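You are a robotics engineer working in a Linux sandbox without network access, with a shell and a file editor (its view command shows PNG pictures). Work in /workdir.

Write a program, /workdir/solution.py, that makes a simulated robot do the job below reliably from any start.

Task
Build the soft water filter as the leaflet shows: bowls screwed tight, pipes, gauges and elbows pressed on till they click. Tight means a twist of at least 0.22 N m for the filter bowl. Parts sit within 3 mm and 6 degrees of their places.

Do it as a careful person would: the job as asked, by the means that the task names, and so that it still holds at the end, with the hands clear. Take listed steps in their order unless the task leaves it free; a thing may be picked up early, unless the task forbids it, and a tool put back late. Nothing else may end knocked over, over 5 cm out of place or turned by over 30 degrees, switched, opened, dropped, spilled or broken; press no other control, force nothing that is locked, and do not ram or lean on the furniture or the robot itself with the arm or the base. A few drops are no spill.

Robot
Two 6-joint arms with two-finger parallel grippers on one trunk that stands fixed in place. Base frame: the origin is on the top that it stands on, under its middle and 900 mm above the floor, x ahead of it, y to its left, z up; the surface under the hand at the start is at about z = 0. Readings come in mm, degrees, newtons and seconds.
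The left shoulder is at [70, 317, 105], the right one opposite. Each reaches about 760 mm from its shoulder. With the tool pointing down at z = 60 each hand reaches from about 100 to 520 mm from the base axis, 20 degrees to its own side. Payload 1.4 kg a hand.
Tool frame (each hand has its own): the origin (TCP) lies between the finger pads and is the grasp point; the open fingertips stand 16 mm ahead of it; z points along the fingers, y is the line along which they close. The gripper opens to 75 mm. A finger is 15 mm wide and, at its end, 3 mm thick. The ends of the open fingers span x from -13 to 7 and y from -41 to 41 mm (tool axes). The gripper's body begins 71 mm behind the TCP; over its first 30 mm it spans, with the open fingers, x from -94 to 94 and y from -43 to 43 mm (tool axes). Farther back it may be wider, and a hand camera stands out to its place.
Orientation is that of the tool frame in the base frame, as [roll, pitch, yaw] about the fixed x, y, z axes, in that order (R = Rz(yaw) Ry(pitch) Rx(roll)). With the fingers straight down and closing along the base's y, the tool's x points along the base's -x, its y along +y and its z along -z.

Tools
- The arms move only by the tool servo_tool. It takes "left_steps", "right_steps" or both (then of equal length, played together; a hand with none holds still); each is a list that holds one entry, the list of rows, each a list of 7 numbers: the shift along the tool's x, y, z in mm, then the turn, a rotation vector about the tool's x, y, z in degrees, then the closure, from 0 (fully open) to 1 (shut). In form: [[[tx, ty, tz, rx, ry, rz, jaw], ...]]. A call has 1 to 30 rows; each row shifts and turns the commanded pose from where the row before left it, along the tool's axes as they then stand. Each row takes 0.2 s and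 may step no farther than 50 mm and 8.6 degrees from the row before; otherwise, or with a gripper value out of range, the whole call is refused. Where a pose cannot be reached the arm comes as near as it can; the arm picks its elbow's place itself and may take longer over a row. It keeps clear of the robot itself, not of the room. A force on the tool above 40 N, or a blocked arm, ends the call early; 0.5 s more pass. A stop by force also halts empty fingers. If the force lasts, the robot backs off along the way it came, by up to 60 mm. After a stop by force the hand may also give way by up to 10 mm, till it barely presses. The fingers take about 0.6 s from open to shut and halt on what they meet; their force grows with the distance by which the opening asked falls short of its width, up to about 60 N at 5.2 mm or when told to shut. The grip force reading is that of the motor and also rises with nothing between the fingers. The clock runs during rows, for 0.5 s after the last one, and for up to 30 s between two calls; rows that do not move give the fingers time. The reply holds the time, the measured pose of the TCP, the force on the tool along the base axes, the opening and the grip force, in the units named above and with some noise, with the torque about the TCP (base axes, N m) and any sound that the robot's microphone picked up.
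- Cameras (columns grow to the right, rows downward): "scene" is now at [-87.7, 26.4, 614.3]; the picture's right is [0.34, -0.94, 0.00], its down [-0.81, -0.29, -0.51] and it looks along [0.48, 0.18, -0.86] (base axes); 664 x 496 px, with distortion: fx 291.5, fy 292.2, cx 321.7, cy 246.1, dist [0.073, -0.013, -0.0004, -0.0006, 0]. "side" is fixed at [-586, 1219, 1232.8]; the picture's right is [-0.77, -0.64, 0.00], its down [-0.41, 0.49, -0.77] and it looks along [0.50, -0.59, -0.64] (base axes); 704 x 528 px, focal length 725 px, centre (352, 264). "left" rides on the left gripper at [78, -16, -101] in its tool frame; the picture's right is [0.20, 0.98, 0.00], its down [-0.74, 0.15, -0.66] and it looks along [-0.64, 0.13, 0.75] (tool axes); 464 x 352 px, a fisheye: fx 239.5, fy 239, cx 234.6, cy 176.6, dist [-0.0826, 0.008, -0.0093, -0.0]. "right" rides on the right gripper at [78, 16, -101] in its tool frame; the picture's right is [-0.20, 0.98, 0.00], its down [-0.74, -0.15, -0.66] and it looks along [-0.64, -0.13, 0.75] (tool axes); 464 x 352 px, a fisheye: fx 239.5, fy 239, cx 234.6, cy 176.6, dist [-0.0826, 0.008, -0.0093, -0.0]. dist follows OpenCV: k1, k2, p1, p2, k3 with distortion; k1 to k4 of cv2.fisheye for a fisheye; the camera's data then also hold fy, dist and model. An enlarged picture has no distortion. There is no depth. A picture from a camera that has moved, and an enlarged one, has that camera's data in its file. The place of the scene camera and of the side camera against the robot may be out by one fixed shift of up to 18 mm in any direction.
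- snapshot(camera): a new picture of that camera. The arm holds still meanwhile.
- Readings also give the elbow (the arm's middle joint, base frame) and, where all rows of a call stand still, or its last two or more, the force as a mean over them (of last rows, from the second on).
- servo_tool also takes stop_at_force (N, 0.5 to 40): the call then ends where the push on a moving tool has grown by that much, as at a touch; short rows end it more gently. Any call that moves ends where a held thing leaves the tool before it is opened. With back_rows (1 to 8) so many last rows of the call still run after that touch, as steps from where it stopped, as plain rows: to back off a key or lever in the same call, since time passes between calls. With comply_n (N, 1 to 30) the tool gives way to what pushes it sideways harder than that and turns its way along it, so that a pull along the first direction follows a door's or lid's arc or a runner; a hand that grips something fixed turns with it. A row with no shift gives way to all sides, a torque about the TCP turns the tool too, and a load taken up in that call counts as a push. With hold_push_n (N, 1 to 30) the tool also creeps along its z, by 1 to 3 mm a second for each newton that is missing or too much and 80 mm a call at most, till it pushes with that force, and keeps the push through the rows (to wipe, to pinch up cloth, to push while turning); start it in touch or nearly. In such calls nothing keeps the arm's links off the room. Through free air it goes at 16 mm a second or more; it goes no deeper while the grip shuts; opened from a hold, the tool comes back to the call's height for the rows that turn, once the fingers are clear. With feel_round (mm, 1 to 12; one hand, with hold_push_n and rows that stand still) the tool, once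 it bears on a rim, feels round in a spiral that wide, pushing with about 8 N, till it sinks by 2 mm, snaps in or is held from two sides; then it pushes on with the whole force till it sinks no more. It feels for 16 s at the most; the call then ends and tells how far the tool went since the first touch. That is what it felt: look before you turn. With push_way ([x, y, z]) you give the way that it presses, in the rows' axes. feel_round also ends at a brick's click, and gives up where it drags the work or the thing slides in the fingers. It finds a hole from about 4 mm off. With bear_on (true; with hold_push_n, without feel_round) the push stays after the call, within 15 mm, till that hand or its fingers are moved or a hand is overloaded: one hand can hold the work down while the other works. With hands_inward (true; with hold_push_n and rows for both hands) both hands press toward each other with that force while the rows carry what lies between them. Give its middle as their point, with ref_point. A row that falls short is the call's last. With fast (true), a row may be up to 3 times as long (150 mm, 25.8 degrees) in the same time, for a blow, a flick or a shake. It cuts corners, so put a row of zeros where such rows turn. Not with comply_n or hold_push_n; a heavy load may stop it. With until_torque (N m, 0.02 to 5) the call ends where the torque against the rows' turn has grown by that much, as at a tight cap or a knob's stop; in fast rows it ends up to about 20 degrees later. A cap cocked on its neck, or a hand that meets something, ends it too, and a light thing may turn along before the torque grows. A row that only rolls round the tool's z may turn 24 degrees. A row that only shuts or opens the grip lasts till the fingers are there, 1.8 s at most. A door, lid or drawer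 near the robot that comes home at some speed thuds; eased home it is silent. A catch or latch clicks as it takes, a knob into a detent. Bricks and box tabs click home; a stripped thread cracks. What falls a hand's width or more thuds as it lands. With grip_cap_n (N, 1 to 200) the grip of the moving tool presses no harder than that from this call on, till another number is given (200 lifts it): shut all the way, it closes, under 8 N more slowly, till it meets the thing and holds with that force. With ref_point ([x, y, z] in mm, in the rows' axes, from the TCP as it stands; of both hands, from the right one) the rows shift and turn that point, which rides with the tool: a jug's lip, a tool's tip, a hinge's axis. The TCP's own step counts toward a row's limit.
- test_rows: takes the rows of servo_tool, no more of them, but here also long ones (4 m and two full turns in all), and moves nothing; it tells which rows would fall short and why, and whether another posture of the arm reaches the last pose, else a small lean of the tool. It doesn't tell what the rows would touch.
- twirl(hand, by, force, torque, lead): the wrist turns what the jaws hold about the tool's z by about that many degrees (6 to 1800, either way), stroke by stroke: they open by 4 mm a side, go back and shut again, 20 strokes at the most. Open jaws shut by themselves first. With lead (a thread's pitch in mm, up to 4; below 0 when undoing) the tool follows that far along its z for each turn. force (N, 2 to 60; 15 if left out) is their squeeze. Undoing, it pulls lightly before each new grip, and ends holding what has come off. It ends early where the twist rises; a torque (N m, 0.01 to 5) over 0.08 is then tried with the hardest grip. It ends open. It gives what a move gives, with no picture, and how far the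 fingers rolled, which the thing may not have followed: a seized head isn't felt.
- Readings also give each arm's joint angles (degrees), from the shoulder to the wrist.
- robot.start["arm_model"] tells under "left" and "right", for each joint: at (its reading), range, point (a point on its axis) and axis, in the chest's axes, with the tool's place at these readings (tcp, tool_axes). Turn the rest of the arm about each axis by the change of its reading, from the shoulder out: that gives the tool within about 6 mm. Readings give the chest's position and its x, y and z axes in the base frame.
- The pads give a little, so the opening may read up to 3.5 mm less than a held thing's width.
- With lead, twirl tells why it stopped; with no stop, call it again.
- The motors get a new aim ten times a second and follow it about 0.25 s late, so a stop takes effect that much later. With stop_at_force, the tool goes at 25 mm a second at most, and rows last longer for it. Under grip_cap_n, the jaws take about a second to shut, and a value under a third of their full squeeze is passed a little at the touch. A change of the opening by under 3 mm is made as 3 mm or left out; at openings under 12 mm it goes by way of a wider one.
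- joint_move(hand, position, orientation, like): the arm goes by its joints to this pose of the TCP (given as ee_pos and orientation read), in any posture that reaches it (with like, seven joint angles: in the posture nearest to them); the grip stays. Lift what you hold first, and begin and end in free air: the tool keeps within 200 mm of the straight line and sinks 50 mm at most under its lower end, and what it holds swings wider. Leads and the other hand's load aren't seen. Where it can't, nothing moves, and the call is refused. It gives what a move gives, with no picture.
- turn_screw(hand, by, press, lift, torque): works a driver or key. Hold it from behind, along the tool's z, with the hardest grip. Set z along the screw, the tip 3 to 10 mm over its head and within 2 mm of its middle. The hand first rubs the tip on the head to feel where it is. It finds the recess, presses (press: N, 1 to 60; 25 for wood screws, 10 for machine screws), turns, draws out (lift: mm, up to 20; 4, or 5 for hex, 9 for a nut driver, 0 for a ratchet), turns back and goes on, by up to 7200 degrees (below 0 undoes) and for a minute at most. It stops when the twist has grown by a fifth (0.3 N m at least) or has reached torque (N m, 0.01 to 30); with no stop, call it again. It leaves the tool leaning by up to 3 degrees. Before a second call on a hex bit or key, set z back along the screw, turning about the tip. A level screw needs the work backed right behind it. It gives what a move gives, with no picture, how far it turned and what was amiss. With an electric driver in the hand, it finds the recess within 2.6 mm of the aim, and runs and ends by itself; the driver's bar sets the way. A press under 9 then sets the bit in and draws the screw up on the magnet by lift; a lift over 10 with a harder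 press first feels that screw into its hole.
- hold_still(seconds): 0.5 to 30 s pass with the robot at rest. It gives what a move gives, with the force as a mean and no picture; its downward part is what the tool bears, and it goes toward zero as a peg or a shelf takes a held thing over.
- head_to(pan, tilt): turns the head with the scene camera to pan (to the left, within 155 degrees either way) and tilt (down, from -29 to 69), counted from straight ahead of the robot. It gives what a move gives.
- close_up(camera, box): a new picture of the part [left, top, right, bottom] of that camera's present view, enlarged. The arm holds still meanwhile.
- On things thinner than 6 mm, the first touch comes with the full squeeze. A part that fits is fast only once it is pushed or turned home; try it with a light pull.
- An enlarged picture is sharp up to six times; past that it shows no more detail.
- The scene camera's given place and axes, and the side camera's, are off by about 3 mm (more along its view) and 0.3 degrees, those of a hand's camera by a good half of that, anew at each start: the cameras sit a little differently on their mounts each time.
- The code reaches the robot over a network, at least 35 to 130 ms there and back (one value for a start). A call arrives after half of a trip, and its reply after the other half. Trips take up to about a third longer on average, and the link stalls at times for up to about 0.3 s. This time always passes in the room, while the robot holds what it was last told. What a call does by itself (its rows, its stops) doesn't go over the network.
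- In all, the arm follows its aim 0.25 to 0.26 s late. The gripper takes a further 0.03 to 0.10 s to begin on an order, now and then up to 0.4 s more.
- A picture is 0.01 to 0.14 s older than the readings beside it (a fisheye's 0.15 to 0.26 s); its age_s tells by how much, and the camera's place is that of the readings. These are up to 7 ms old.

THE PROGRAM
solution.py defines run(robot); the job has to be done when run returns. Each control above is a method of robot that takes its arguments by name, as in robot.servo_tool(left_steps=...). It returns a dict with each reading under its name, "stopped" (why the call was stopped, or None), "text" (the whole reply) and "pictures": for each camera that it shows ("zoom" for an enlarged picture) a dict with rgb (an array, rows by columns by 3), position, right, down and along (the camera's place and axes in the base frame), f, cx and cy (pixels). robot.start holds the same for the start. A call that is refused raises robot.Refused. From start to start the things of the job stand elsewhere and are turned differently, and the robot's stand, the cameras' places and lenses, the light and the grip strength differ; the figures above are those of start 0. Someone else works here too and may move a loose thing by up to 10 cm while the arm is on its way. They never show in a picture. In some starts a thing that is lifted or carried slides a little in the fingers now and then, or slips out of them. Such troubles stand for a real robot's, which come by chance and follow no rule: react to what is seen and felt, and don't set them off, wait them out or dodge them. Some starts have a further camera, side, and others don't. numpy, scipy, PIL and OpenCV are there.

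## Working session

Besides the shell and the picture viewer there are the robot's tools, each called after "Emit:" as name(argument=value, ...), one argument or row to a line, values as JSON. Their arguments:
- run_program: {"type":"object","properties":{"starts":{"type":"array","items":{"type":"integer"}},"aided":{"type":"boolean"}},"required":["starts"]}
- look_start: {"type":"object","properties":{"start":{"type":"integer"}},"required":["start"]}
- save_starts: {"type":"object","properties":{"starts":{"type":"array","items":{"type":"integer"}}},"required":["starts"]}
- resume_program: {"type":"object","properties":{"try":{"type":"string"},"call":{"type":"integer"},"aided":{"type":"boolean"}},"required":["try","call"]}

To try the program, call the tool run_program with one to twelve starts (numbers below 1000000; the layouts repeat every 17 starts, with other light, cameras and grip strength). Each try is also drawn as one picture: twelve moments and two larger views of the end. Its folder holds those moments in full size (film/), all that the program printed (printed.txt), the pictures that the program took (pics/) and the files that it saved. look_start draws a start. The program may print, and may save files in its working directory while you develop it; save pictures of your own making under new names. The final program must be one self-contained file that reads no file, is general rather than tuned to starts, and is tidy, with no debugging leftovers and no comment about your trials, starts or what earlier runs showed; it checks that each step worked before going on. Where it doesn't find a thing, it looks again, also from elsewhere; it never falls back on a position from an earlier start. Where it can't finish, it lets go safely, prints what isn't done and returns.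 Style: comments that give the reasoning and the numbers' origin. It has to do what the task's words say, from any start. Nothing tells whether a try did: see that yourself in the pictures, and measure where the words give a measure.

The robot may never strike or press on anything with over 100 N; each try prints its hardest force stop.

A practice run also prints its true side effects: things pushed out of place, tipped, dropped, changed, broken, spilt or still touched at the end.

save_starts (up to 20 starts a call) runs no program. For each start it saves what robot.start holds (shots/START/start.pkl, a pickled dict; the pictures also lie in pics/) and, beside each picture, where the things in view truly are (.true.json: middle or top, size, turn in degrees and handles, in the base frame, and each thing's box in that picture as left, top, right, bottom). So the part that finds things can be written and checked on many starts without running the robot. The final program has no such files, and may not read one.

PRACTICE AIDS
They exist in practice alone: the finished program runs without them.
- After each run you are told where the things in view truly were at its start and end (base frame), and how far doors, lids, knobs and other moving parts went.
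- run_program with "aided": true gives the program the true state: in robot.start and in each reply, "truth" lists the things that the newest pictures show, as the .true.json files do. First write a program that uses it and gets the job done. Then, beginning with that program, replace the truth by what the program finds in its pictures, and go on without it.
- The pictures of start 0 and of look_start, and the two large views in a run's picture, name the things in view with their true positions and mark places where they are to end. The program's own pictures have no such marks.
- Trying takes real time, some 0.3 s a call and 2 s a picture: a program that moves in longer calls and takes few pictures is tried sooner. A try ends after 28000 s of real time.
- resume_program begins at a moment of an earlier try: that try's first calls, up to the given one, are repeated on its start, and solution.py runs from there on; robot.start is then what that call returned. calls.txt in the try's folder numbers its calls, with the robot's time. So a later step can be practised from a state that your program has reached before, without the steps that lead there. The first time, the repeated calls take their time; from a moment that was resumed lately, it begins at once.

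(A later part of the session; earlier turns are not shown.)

```bash
cd /workdir; wc dev/src/*.py; ls dev; ls
```

```text
   83   282  2286 dev/src/a_head.py
  297  1900 14564 dev/src/b_shapes.py
  276  1800 14398 dev/src/c_vision.py
  296  1863 15650 dev/src/d_arm.py
  205  1235 10583 dev/src/e_bench.py
  168  1144  8470 dev/src/f_plan.py
  245  1239 11786 dev/src/g_steps.py
 1570  9463 77737 total
__pycache__
_all.py
b.sh
ba.pkl
ba.py
ba2.pkl
ba2.py
ba3.py
base.py
dims.py
e1.py
e2.py
e3.py
e4.py
e5.py
e6.py
e7.py
err1.pkl
err1.py
err2.py
err3.py
kin.py
lag.pkl
lib.py
mont.py
sh.py
src
sub.py
t1.py
t10.py
t11.py
t12.py
t13.py
t14.py
t15.py
t16.py
t17.py
t18.py
t19.py
t2.py
t3.py
t4.py
t5.py
t6.py
t7.py
t8.py
t9.py
tools.py
tr.sh
wrap.py
x1.py
x2.py
x3.py
__pycache__
dev
m.png
m1.png
pics
runs
shots
solution.py
start0
```

```bash
cd /workdir; cat dev/src/a_head.py dev/src/b_shapes.py
```

```text
"""Builds the soft water filter in the order of its leaflet.

Lengths are in mm, angles in degrees, forces in N and torques in N m.
"""
import itertools

import cv2
import numpy as np
from scipy.spatial import ConvexHull

# ---------------------------------------------------------------------------
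# Poses (4 x 4 matrices)
# ---------------------------------------------------------------------------

X_AXIS, Y_AXIS, UP = np.eye(3)
RAD = np.pi / 180


def turn(vector):
    """The rotation matrix of a rotation vector."""
    return cv2.Rodrigues(np.asarray(vector, float) * RAD)[0]


def angle_vector(rotation):
    """The rotation vector of a rotation matrix."""
    return cv2.Rodrigues(np.ascontiguousarray(rotation))[0].ravel() / RAD


def pose(place=(0, 0, 0), rotation=None):
    result = np.eye(4)
    result[:3, 3] = place
    if rotation is not None:
        result[:3, :3] = rotation
    return result


def inverse(frame):
    return pose(-frame[:3, :3].T @ frame[:3, 3], frame[:3, :3].T)


def apply(frame, points):
    return np.asarray(points, float) @ frame[:3, :3].T + frame[:3, 3]


def nudged(frame, step):
    """The frame shifted by step[:3] and turned about its origin by step[3:], in outer axes."""
    return pose(frame[:3, 3] + step[:3], turn(step[3:]) @ frame[:3, :3])


def difference(frame, start):
    """The step that nudges start into frame."""
    return np.r_[frame[:3, 3] - start[:3, 3], angle_vector(frame[:3, :3] @ start[:3, :3].T)]


def raised(frame, height):
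    return pose(frame[:3, 3] + height * UP, frame[:3, :3])


def unit(vectors):
    return vectors / (np.linalg.norm(vectors, axis=-1, keepdims=True) + 1e-12)


def heading(vector):
    return np.arctan2(vector[1], vector[0]) / RAD


def tilt(frame):
    """The angle between the frame's z and the vertical."""
    return np.arccos(np.clip(frame[2, 2], -1, 1)) / RAD


def lever(arm):
    """Carries a step of a rigid body from one point to another that lies `arm` away."""
    result = np.eye(6)
    result[:3, 3:] = np.cross(np.eye(3), arm).T * RAD
    return result


def spread(shift, height, lean, spin):
    """The covariance of a pose: sideways, upward, tilt and turn about the vertical."""
    return np.diag(np.square([shift, shift, height, lean, lean, spin], dtype=float))


# ---------------------------------------------------------------------------
# Shapes. Sizes were measured on enlarged pictures of the kit and the gripper.
# ---------------------------------------------------------------------------

class Solid:
    """A convex body, for telling what is hidden and what is in the way."""

    def __init__(self, points):
        self.points = np.asarray(points, float)
        self.hull = ConvexHull(self.points)
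        planes = np.unique(self.hull.equations.round(4), axis=0)
        self.normals, self.offsets = planes[:, :3].T, planes[:, 3]

    def skin(self, spacing=5.0):
        """Points along the body's edges."""
        ends = self.points[self.hull.simplices[:, [[0, 1], [1, 2], [2, 0]]].reshape(-1, 2)]
        points = np.vstack([np.linspace(a, b, int(np.linalg.norm(b - a) / spacing) + 2) for a, b in ends])
        return points[np.unique((points // spacing), axis=0, return_index=True)[1]]

    def distance(self, points):
        """Never more than the true distance; negative inside."""
        return (points @ self.normals + self.offsets).max(-1)

    def hides(self, eye, points, margin):
        """Which lines of sight pass through the body, grown by the margin."""
        near = eye @ self.normals + self.offsets - margin
        fall = near - (points @ self.normals + self.offsets - margin)
        fall[np.abs(fall) < 1e-9] = 1e-9
        crossing = near / fall
        enters = np.where(fall > 0, crossing, 0).max(-1)
        return enters < np.where(fall < 0, crossing, 1).min(-1).clip(max=1)


def circle(count):
    angles = np.linspace(0, 2 * np.pi, count, endpoint=False)
    return np.c_[np.cos(angles), np.sin(angles), 0 * angles]


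def box(x, y, z):
    return Solid(list(itertools.product(x, y, z)))


def drum(profile, frame=np.eye(4)):
    """The convex body that (radius, height) pairs sweep about the frame's z."""
    return Solid(apply(frame, np.vstack([r * circle(20) + z * UP for r, z in profile])))


def edges(points, along, outward, colour):
    """Edge samples, one a row: place, direction, the side away from `colour`, its number."""
    rows = np.empty((len(points), 10))
    rows[:, :3], rows[:, 3:6], rows[:, 6:9] = points, along, outward
    rows[:, 9] = list(COLOURS).index(colour)
    return rows


class Lathe:
    """A turned surface. The profile runs up its outside as (radius, height, colour from here on).

    A change of colour, and a crease at one of the given heights, show as edges inside the outline.
    """

    def __init__(self, profile, frame=np.eye(4), count=48, closed=False, creases=()):
        self.frame, self.count, self.closed, self.creases = frame, count, closed, creases
        self.corners = np.array([corner[:2] for corner in profile], float)
        self.colours = [corner[2] for corner in profile]
        runs = np.roll(self.corners, -1, 0) - self.corners
        self.lengths, self.runs = np.linalg.norm(runs, axis=1), unit(runs)
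        self.faces = len(profile) - (not closed)

    def solid(self):
        return drum([corner for corner in self.corners if corner[0]], self.frame)

    def outline(self, eye):
        """The edges seen from the eye, before asking what hides them."""
        eye = apply(inverse(self.frame), eye)
        radial, rows = circle(self.count), []
        around = np.cross(UP, radial)
        for i in range(self.faces):
            (r, z), (dr, dz), colour = self.corners[i], self.runs[i], self.colours[i]
            if dz > 0.3 and self.lengths[i] > 2:
                # Where the line of sight grazes this cone.
                cosine = (r + dr * (eye[2] - z) / dz) / (np.hypot(*eye[:2]) + 1e-9)
                count = int(np.clip(self.lengths[i] * self.count / 60, 2, 20))
                runs = (np.arange(count)[:, None] + 0.5) * self.lengths[i] / count
                for side in (-1, 1) if abs(cosine) < 1 else ():
                    angle = heading(eye) * RAD + side * np.arccos(cosine)
                    out = np.array([np.cos(angle), np.sin(angle), 0])
                    along = dr * out + dz * UP
                    rows.append(edges(r * out + z * UP + runs * along, along, out, colour))
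            if r == 0 or not (i or self.closed):
                continue
            # The rim between this face and the one before it.
            (br, bz), before = self.runs[i - 1], self.colours[i - 1]
            points = r * radial + z * UP
            lower, upper = bz * radial - br * UP, dz * radial - dr * UP
            sees_lower = ((eye - points) * lower).sum(1) > 0
            sees_upper = ((eye - points) * upper).sum(1) > 0
            convex = br * dz - bz * dr > 1e-6
            onward = (br + dr) * radial + (bz + dz) * UP
            for chosen, outward, inside in (
                    (sees_lower & ~sees_upper & convex, lower + upper, before),
                    (sees_upper & ~sees_lower & convex, lower + upper, colour),
                    (sees_lower & sees_upper & (before != colour or z in self.creases), -onward, colour)):
                rows.append(edges(points[chosen], around[chosen], outward[chosen], inside))
        rows = np.vstack(rows)
        rows[:, :9] = (rows[:, :9].reshape(-1, 3) @ self.frame[:3, :3].T).reshape(-1, 9)
        rows[:, :3] += self.frame[:3, 3]
        return rows


class Shape:
    """A part: its origin is the middle of its mouth, with z up when it is fitted.

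    core: points that show the part's colour from wherever they are seen.
    period: the turn about z after which it looks the same, 0 if it is round.
    """

    def __init__(self, colour, lathes, solids, core, period=0, opaque=True):
        self.colour, self.lathes, self.solids, self.core = colour, lathes, solids, core
        self.period, self.opaque = period, opaque
        self.skin = np.vstack([solid.skin() for solid in solids])
        self.corners = np.vstack([solid.points for solid in solids])
        self.height = self.corners[:, 2].max()
        self.middle = self.height / 2 * UP
        self.radius = np.linalg.norm(self.corners - self.middle, axis=1).max()

    def outline(self, eye):
        rows = np.vstack([lathe.outline(eye) for lathe in self.lathes])
        for solid in self.solids if self.opaque else ():
            rows = rows[~solid.hides(eye, rows[:, :3], -0.25)]
        return rows


def tube(radius, low, high, chamfer, colour):
    """The profile of a chamfered cylinder."""
    return [(0, low, colour), (radius - chamfer, low, colour), (radius, low + chamfer, colour),
            (radius, high - chamfer, colour), (radius - chamfer, high, colour), (0, high, colour)]


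def body(profile, frame=np.eye(4)):
    return drum([corner[:2] for corner in profile if corner[0]], frame)


def hoops(radius, heights, count=6):
    return np.vstack([radius * circle(count) + z * UP for z in heights])


def make_ring():
    section = (26.75, 2.5) + 2.58 * (circle(8) @ turn(22.5 * UP))[:, :2]
    lathe = Lathe([(*corner, "red") for corner in section], count=64, closed=True)
    return Shape("red", [lathe], [drum([(29, 0), (29, 5)])], hoops(26.7, [2.5], 24), opaque=False)


def make_cartridge(colour):
    foot, head = tube(18.95, 0, 5, 1, colour), tube(18.95, 70, 75, 1, colour)
    side = [(18.4, 5, colour), (18.4, 70, colour)]
    return Shape(colour, [Lathe(foot[:4]), Lathe(side), Lathe(head[2:])],
                 [body(tube(18.5, 0, 75, 0.8, colour))], hoops(14, [4, 26, 49, 71]))


def make_bowl():
    collar = [(0, 0, "navy"), (27.9, 0, "navy"), (28.3, 0.4, "navy"), (28.3, 11.5, "navy")]
    glass = [(27.5, 11.5, "glass"), (27.5, 79, "glass")]
    cap = [(0, 79.2, "navy"), (28, 79.2, "navy"), (28, 88, "navy"), (24, 92, "navy"), (0, 92, "navy")]
    return Shape("navy", [Lathe(collar), Lathe(glass), Lathe(cap)],
                 [body(collar), body(glass), body(cap)], np.vstack([hoops(23, [86], 12), hoops(10, [86])]))


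def make_gauge():
    socket, case = tube(8.9, 0, 16, 0.6, "brass"), tube(16.9, 20, 36, 1.5, "steel")
    case.insert(5, (14.85, 36, "white"))
    return Shape("white", [Lathe(socket[:4]), Lathe(case)],
                 [drum([(9, 0), (9, 20)]), body(case)], np.vstack([hoops(11, [36], 12), hoops(5, [36])]))


def make_post(height, colour, y=0):
    """An upright of a pipe: its groove and the rim of its top tell how it leans."""
    profile = [(0, 0), (8.45, 0), (8.95, 0.5), (8.95, 16.3), (8.95, height - 1), (7.95, height), (0, height)]
    return Lathe([(*corner, colour) for corner in profile], pose(y * Y_AXIS), creases=(16.3, height))


def make_link():
    bar = Lathe(tube(6.95, -8, 8, 0, "grey")[2:4], pose((0, 0, 24), turn((-90, 0, 0))))
    lathes = [make_post(32, "grey", -16), make_post(32, "grey", 16), bar]
    core = np.vstack([hoops(6, [4, 16, 28], 4) + y * Y_AXIS for y in (-16, 16)] + [hoops(4, [24], 4)])
    return Shape("grey", lathes, [lathe.solid() for lathe in lathes], core, period=180)


def make_elbow(colour):
    """The spout points along y."""
    spout = Lathe(tube(5.5, 7, 24, 0.6, colour)[2:], pose((0, 0, 25), turn((-90, 0, 0))))
    lathes = [make_post(34, colour), spout]
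    core = np.vstack([hoops(6, [4, 16, 30], 4)] + [hoops(2, [25], 3) + y * Y_AXIS for y in (15, 20)])
    return Shape(colour, lathes, [lathe.solid() for lathe in lathes], core, period=360)


class BlockShape:
    """The origin is the middle of the top; x points to the necks and y to the inlet."""

    colour = "white"
    THICKNESS, FILLET = 30, 5.2
    NECKS = [np.array([32., y, 0]) for y in (90, 0, -90)]  # sediment, carbon, resin
    NECK_HEIGHT, SPIGOT_HEIGHT = 13, 22
    NIPPLES = [np.array([-46., y, 0]) for y in (140, 98, 60, 28, -28, -60, -98, -140)]
    NIPPLE_HEIGHT = 13.6

    def __init__(self):
        nipple = [(3.9, 0, "brass"), (3.9, self.NIPPLE_HEIGHT - 1.4, "brass"),
                  (2.5, self.NIPPLE_HEIGHT, "brass"), (0, self.NIPPLE_HEIGHT, "brass")]
        self.lathes = [Lathe([(5, 0, "white")] + nipple, pose(at), 20) for at in self.NIPPLES]
        self.slab = box((-70, 70), (-160, 160), (-self.THICKNESS, 0))
        self.studs = [body(nipple, pose(at)) for at in self.NIPPLES]
        for at in self.NECKS:
            self.studs += [drum([(23.2, 0), (23.2, self.NECK_HEIGHT)], pose(at)),
                           drum([(5, 0), (5, self.SPIGOT_HEIGHT)], pose(at))]
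        self.skin = np.vstack([solid.skin() for solid in [self.slab] + self.studs])
        # For hiding, the slab is lower, so that it doesn't hide what lies on it.
        self.solids = [box((-70, 70), (-160, 160), (-self.THICKNESS, -4))] + self.studs
        self.core = np.array(list(itertools.product((-60, -28, 60), range(-148, 149, 37), [0])), float)
        rows, radial = [], circle(24)
        for neck in self.NECKS:
            label = np.array([-7.8, neck[1], 0])
            for side in (-1, 1):
                rows.append(edges(label + side * 5.45 * X_AXIS + np.outer(range(-24, 25, 4), Y_AXIS),
                                  Y_AXIS, -side * X_AXIS, "white"))
                rows.append(edges(label + side * 25.9 * Y_AXIS + np.outer(range(-4, 5, 2), X_AXIS),
                                  X_AXIS, -side * Y_AXIS, "white"))
            rows.append(edges(neck + 20.35 * radial + self.NECK_HEIGHT * UP,
                              np.cross(UP, radial), -radial, "white"))
        self.marks = np.vstack(rows)

    def outline(self, eye):
        rows = [self.marks] + [lathe.outline(eye) for lathe in self.lathes]
        for out, along, half, length in ((X_AXIS, Y_AXIS, 70, 150), (Y_AXIS, X_AXIS, 160, 60)):
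            for outward in (out, -out):
                # The line of sight grazes the rounded edge, unless it sees the side below.
                axis = outward * (half - self.FILLET) - self.FILLET * UP
                normal = unit(np.cross(along, axis - eye))
                normal *= np.sign(normal @ outward)
                if normal[2] > 0.05:
                    runs = np.outer(range(-length, length + 1, 6), along)
                    rows.append(edges(axis + self.FILLET * normal + runs, along, normal, "white"))
        rows = np.vstack(rows)
        for solid in self.studs:
            rows = rows[~solid.hides(eye, rows[:, :3], -0.25)]
        return rows


# A ring comes on a rack of two short bars, which stick out from under it.
RACK_HEIGHT = 7
RACK = np.vstack([box((side * 19, side * 33), (-4, 4), (0, RACK_HEIGHT)).skin(3) for side in (1, -1)])


class Fingertips:
    """The outline of the open fingers as their own camera sees them, in tool axes."""

    def __init__(self):
        back, rows = np.arange(1.5, 24, 1.5), []  # distances from the tip
        for mirror in np.array([(1, 1, 1), (1, -1, 1)]):
            inner = np.c_[-3 - 1.05 * back + 0.009 * back ** 2, 37.5 + 0 * back, 16 - back]
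            outer = np.c_[7.5 + 0 * back, 39.87 + 0.18 * back, 16 - back]
            tip = np.array([(7, y, 15.7) for y in (38.2, 38.5, 38.8, 39.1)])
            rows += [edges(inner * mirror, (1, 0, 1), (-1, 0, 1), "black"),
                     edges(outer * mirror, mirror * (0, -0.18, 1), mirror * Y_AXIS, "black"),
                     edges(tip * mirror, Y_AXIS, UP, "black")]
        self.rows = np.vstack(rows)

    def outline(self, _eye):
        return self.rows


# A finger's cross-sections: (z, x of its back, x of its front, its thickness), in tool axes.
FINGER = [(16, -3, 7, 3), (-4, -23, 8, 7), (-24, -42, 9, 14), (-44, -70, 10, 23), (-62, -94, 11, 28)]
FINGER_SOLIDS = [Solid([(x, y, z) for z, back, front, thickness in pair
                        for x in (back, front) for y in (0, thickness)])
                 for pair in zip(FINGER, FINGER[1:])]
# The palm, the wrist's barrel, and the camera on its stalk, which stands to either side.
BODY_SOLIDS = [box((-94, 12), (-45, 45), (-100, -60)), box((-78, -10), (-34, 34), (-240, -100)),
               box((-10, 70), (-24, 24), (-135, -105)), box((62, 96), (-32, 32), (-126, -88))]
# The camera's line of sight to the grasp point, ending short of what is held.
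SIGHT = Solid([(78, y, -101) for y in (-16, 16)] + [(x, y, -20) for x in (12, 40) for y in (-22, 22)])


def finger_frames(tool, opening):
    return [tool @ pose((0, side * opening / 2, 0), np.diag([1., side, 1])) for side in (1, -1)]


def hand_solids(tool, opening):
    """The gripper as (pose, solids) pairs."""
    return [(frame, FINGER_SOLIDS) for frame in finger_frames(tool, opening)] + [(tool, BODY_SOLIDS)]


def finger_solids(tool, opening):
    """What the hand's own camera sees of the gripper."""
    return hand_solids(tool, opening)[:2] + [(tool, BODY_SOLIDS[:1])]
```

```bash
cd /workdir; cat dev/src/c_vision.py
```

```text
# ---------------------------------------------------------------------------
# Vision: fitting a shape's outline to pictures
# ---------------------------------------------------------------------------

# Colours once the block is balanced to grey: the middle and half the range of log(R/G),
# the same of log(B/G), and the least and the most brightness (0 to 255).
COLOURS = {
    "red": (1.0, 0.3, -0.3, 0.2, 25, 255),
    "orange": (0.53, 0.15, -0.76, 0.28, 45, 255),
    "brass": (0.38, 0.2, -0.6, 0.35, 20, 255),
    "green": (-0.7, 0.35, -0.64, 0.25, 25, 255),
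    "blue": (-0.52, 0.35, 0.57, 0.2, 35, 255),
    "navy": (-0.33, 0.22, 0.33, 0.15, 12, 110),
    "glass": (0, 0.2, 0, 0.25, 30, 190),
    "white": (0.02, 0.07, -0.03, 0.09, 110, 255),
    "grey": (0, 0.05, 0.02, 0.07, 40, 160),
    "black": (0.02, 0.12, -0.01, 0.12, 0, 45),
    "board": (0.2, 0.13, -0.22, 0.17, 15, 170),
    "steel": (0.12, 0.2, -0.15, 0.25, 35, 255),
}


def likeness(rgb, colour):
    """How well pixels match a colour, from 0 to 1."""
    red, red_range, blue, blue_range, least, most = COLOURS[colour]
    logs = np.log(np.maximum(rgb, 0) + 8)  # the 8 calms the noise of dark pixels
    level = np.log(np.maximum(rgb, 0).mean(-1) + 8)
    dim = np.maximum(np.log(least + 8) - level, level - np.log(most + 8)).clip(min=0)
    off = (((logs[..., 0] - logs[..., 1] - red) / red_range) ** 2
           + ((logs[..., 2] - logs[..., 1] - blue) / blue_range) ** 2 + (dim / 0.15) ** 2)
    return 1 / (1 + (off / 2) ** 2)


def sample(image, pixels):
    """Reads an image at a two-dimensional array of pixel positions."""
    pixels = pixels.astype(np.float32)
    return cv2.remap(image, pixels[..., 0], pixels[..., 1], cv2.INTER_LINEAR,
                     borderMode=cv2.BORDER_REPLICATE)


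def camera_pose(picture):
    """The camera's pose as the robot reports it (its axes come rounded)."""
    left, _, right = np.linalg.svd(np.array([picture[k] for k in ("right", "down", "along")]).T)
    return pose(picture["position"], left @ right)


class View:
    """A picture together with the best estimate of its camera's pose."""

    def __init__(self, picture, frame, balance=1.0):
        self.picture, self.frame = picture, frame
        self.image = cv2.GaussianBlur((picture["rgb"] * balance).astype(np.float32), (0, 0), 0.8)
        self.size = np.array(self.image.shape[1::-1])

    def project(self, points):
        data = self.picture
        x, y, z = np.moveaxis(apply(inverse(self.frame), points), -1, 0)
        if data.get("model") == "fisheye":
            radius = np.hypot(x, y) + 1e-9
            angle = np.arctan2(radius, z).clip(max=1.35)  # the polynomial folds back further out
            scale = angle * np.polyval([*data["dist"][::-1], 1], angle ** 2) / radius
            x, y = x * scale, y * scale
        else:
            x, y = x / np.maximum(z, 1), y / np.maximum(z, 1)
            if "dist" in data:
                k1, k2, p1, p2, k3 = data["dist"]
                square = np.minimum(x * x + y * y, 3)
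                scale = 1 + square * (k1 + square * (k2 + square * k3))
                x, y = (x * scale + 2 * p1 * x * y + p2 * (square + 2 * x * x),
                        y * scale + 2 * p2 * x * y + p1 * (square + 2 * y * y))
        pixels = np.stack([data["f"] * x + data["cx"], data.get("fy", data["f"]) * y + data["cy"]], -1)
        return pixels - 0.5  # the camera's data count from the first pixel's corner

    def shows(self, points, border=4):
        pixels = self.project(points)
        ahead = unit(points - self.frame[:3, 3]) @ self.frame[:3, 2]
        # The fisheye's image circle ends 60 degrees off its axis.
        return ((pixels > border) & (pixels < self.size - border)).all(-1) & (ahead > 0.52)


def hidden(eye, points, bodies, margin=1.5):
    """Which points lie behind any of the (pose, solids) pairs."""
    result = np.zeros(len(points), bool)
    for frame, solids in bodies:
        back = np.linalg.inv(frame)
        local_eye, local = apply(back, eye), apply(back, points)
        for solid in solids:
            result |= solid.hides(local_eye, local, margin)
    return result


class Outline:
    """A shape's visible edge samples in one view, and how they move with its pose."""

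    def __init__(self, view, frame, rows):
        rows = rows[view.shows(apply(frame, rows[:, :3]))]
        self.view, self.rows, self.colours = view, rows, rows[:, 9].astype(int)
        points = apply(frame, rows[:, :3])
        self.pixels = view.project(points)
        slope = np.stack([view.project(points + 0.1 * axis) - self.pixels for axis in np.eye(3)], -1) * 10
        along = np.einsum("nij,nj->ni", slope, rows[:, 3:6] @ frame[:3, :3].T)
        outward = np.einsum("nij,nj->ni", slope, rows[:, 6:9] @ frame[:3, :3].T)
        normals = unit(along[:, ::-1] * (-1, 1))
        self.normals = normals * np.sign((normals * outward).sum(1, keepdims=True))
        self.scale = np.linalg.norm(slope, axis=(1, 2)) / np.sqrt(2)  # pixels per mm
        self.motion = np.concatenate([slope, np.cross((points - frame[:3, 3])[:, None], slope) * RAD], -1)

    def match(self, rgb):
        """The likeness of readings (one row a sample) to each sample's own colour."""
        result = np.zeros(rgb.shape[:-1])
        for number in np.unique(self.colours):
            chosen = self.colours == number
            result[chosen] = likeness(rgb[chosen], list(COLOURS)[number])
        return result

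    def rough_step(self, covariance):
        """The step within the covariance that best lays the outline over edges of its colours.

        Each sample scores a grid of shifts once; thousands of poses then cost one look-up each.
        """
        view, half = self.view, 16
        drift = np.sqrt(np.einsum("nij,jk,nik->n", self.motion, covariance, self.motion) / 2)
        cell = max(1.0, 3 * np.median(drift) / half)
        image = cv2.GaussianBlur(view.image, (0, 0), 0.6 * cell)
        grid = np.stack(np.meshgrid(*[np.arange(-half, half + 1)] * 2, indexing="ij"), -1).reshape(-1, 2)
        keep = slice(None, None, len(self.pixels) // 250 + 1)
        part = self.subset(keep)
        places = part.pixels[:, None] + cell * grid
        across = max(2, 1.5 * cell) * part.normals[:, None]
        inner, outer = sample(image, places - across), sample(image, places + across)
        contrast = np.linalg.norm(inner - outer, axis=-1)
        inside, outside = part.match(inner), part.match(outer)
        scores = contrast / (contrast + 25) * (0.3 + 0.7 * inside) + 0.5 * (inside - outside)
        root, random = np.linalg.cholesky(covariance), np.random.default_rng(0)
        motion = part.motion @ root / cell
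        tries, rows = random.normal(0, 1.3, (3000, 6)), np.arange(len(scores))
        for width in (0.5, 0.3, 0.2, 0.1, 0.05):
            cells = np.rint(np.tensordot(tries, motion, (1, 2))).astype(int).clip(-half, half) + half
            merit = scores[rows, cells[..., 0] * (2 * half + 1) + cells[..., 1]].mean(1)
            best = tries[np.argsort(0.004 * (tries ** 2).sum(1) - merit)[:15]]
            tries = np.vstack([best, np.repeat(best, 60, 0) + random.normal(0, width, (900, 6))])
        return root @ best[0]

    def subset(self, chosen):
        part = object.__new__(Outline)
        part.__dict__ = {name: value if name == "view" else value[chosen]
                         for name, value in self.__dict__.items()}
        return part

    def nearest_edges(self, reach):
        """For each sample the best edge within reach (mm): offset (pixels), weight, colour match."""
        reach = np.maximum(reach * self.scale, 1.6)[:, None]
        half = 2 * int(reach.max() + 4)
        offsets = np.arange(-half, half + 1) / 2
        rgb = sample(self.view.image, self.pixels[:, None] + offsets[:, None] * self.normals[:, None])
        contrast = np.linalg.norm(np.roll(rgb, 2, 1) - np.roll(rgb, -2, 1), axis=-1)
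        inside = np.roll(self.match(rgb), 5, 1)
        before, after = np.roll(contrast, 1, 1), np.roll(contrast, -1, 1)
        peak = (contrast >= before) & (contrast > after) & (np.abs(offsets) <= reach)
        # A contrast of 6 levels over two pixels is the least that stands out from the grain.
        merit = peak * (contrast > 6) * contrast / (contrast + 20) * (0.3 + 0.7 * inside)
        best = (np.arange(len(rgb)), (merit * np.exp(-(offsets / reach) ** 2)).argmax(1))
        bend = np.minimum(before - 2 * contrast + after, -1e-6)[best]
        offset = offsets[best[1]] + 0.5 * np.clip((before - after)[best] / (2 * bend), -0.5, 0.5)
        return offset, np.minimum(1, 2 * merit[best]), inside[:, half]


class Fit:
    """A shape's pose in pictures taken from one place, given a guess and its covariance.

    frame, covariance: the result. information: what the pictures alone tell.
    support: the share of the visible outline that lies on edges; colour: that has its colour;
    seen: the share of the outline that is visible at all.
    """

    def __init__(self, views, shape, guess, covariance, bodies=(), rough=True):
        self.views, self.shape, self.bodies = views, shape, bodies
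        self.frame, self.covariance, self.information = guess, covariance, np.zeros((6, 6))
        self.support = self.colour = self.seen = self.quality = self.count = 0
        outlines = self.outlines()
        if not outlines:
            return
        if rough:
            self.frame = nudged(guess, outlines[0].rough_step(covariance))
        for reach in (3, 2, 1.2, 0.8, 0.6):
            outlines = self.outlines()
            if not outlines:
                return
            offset, weight, colour = np.hstack([line.nearest_edges(reach) for line in outlines])
            motion = np.vstack([np.einsum("ni,nij->nj", line.normals, line.motion) for line in outlines])
            scale = np.concatenate([line.scale for line in outlines])
            # An edge is placed to 0.3 pixels, the model to 0.1 mm. Neighbours err alike, so all
            # the samples together count as no more than 40. Blur can also swell the whole outline,
            # which would pass for nearness: that swelling is a seventh unknown.
            noise = np.hypot(0.3, 0.1 * scale)
            motion = np.c_[motion, 0.5 * noise]
            prior = np.eye(7)
            prior[:6, :6] = np.linalg.inv(covariance)
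            trust = weight * min(1, 40 / len(weight)) / noise ** 2
            strayed, step = np.r_[difference(self.frame, guess), 0], np.zeros(7)
            for width in np.array([0.6, 0.4, 0.25, 0.25]) * reach:
                share = trust / (1 + ((offset - motion @ step) / np.maximum(width * scale, noise)) ** 2) ** 2
                normal = motion.T * share @ motion + prior
                step = np.linalg.solve(normal, motion.T * share @ offset - prior @ strayed)
            self.frame = nudged(self.frame, step[:6])
        self.covariance = np.linalg.inv(normal)[:6, :6]
        self.information = np.linalg.inv(self.covariance) - prior[:6, :6]
        on_edge = (weight > 0.15) & (np.abs(offset - motion @ step) < np.maximum(0.9, 0.35 * scale))
        self.support, self.colour, self.count = on_edge.mean(), colour.mean(), on_edge.sum()
        self.quality = self.support * (0.3 + 0.7 * self.colour) * min(1, self.seen / 0.5)

    def outlines(self):
        eye = self.views[0].frame[:3, 3]
        rows = self.shape.outline(apply(inverse(self.frame), eye))
        visible = rows[~hidden(eye, apply(self.frame, rows[:, :3]), self.bodies)]
        outlines = [Outline(view, self.frame, visible) for view in self.views]
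        self.seen = max(len(line.rows) for line in outlines) / len(rows)
        return [line for line in outlines if len(line.rows) >= 12]


class Ground:
    """A view laid onto level planes, so that a shape's colour can be sought everywhere at once."""

    def __init__(self, view, low, high, cell=2.0):
        self.view, self.cell, self.pixels, self.layers = view, cell, {}, {}
        self.grid = np.stack(np.meshgrid(np.arange(low[0], high[0], cell), np.arange(low[1], high[1], cell),
                                         [0], indexing="ij"), -1)[:, :, 0]
        self.image = cv2.GaussianBlur(view.image, (0, 0), 0.8)
        self.matches = {}

    def layer(self, height, colour):
        """The likeness to a colour of what is seen in line with each cell."""
        height = 3 * round(height / 3)
        if height not in self.pixels:
            points = self.grid + height * UP
            self.pixels[height] = self.view.project(points).astype(np.float32), self.view.shows(points, 1)
        if colour not in self.matches:
            self.matches[colour] = likeness(self.image, colour).astype(np.float32)
        if (height, colour) not in self.layers:
            pixels, shown = self.pixels[height]
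            self.layers[height, colour] = sample(self.matches[colour], pixels) * shown
        return self.layers[height, colour]

    def spots(self, shape, rests, size):
        """Poses at which the shape's core has its colour and the surroundings don't, best first.

        rests: its possible poses at x = y = 0. size: the width of the surroundings.
        """
        best, which = np.zeros(self.grid.shape[:2], np.float32), np.zeros(self.grid.shape[:2], int)
        for number, rest in enumerate(rests):
            score = sum(np.roll(self.layer(z, shape.colour), (-round(x / self.cell), -round(y / self.cell)), (0, 1))
                        for x, y, z in apply(rest, shape.core)) / len(shape.core)
            score = cv2.blur(score, (3, 3)) - 0.8 * cv2.blur(score, (int(size / self.cell),) * 2)
            which[score > best] = number
            best = np.maximum(best, score)
        apart = np.ones((int(size / self.cell / 4) * 2 + 1,) * 2)
        cells = np.argwhere((best == cv2.dilate(best, apart)) & (best > 0.22))
        cells = sorted(map(tuple, cells), key=lambda cell: -best[cell])
        return [pose(self.grid[cell]) @ rests[which[cell]] for cell in cells]


SHAPES = {
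    "ring": make_ring(),
    "sediment cartridge": make_cartridge("white"),
    "carbon cartridge": make_cartridge("black"),
    "resin cartridge": make_cartridge("orange"),
    "bowl": make_bowl(),
    "link pipe": make_link(),
    "gauge": make_gauge(),
    "inlet elbow": make_elbow("blue"),
    "outlet elbow": make_elbow("green"),
}
BLOCK, FINGERTIPS = BlockShape(), Fingertips()
```

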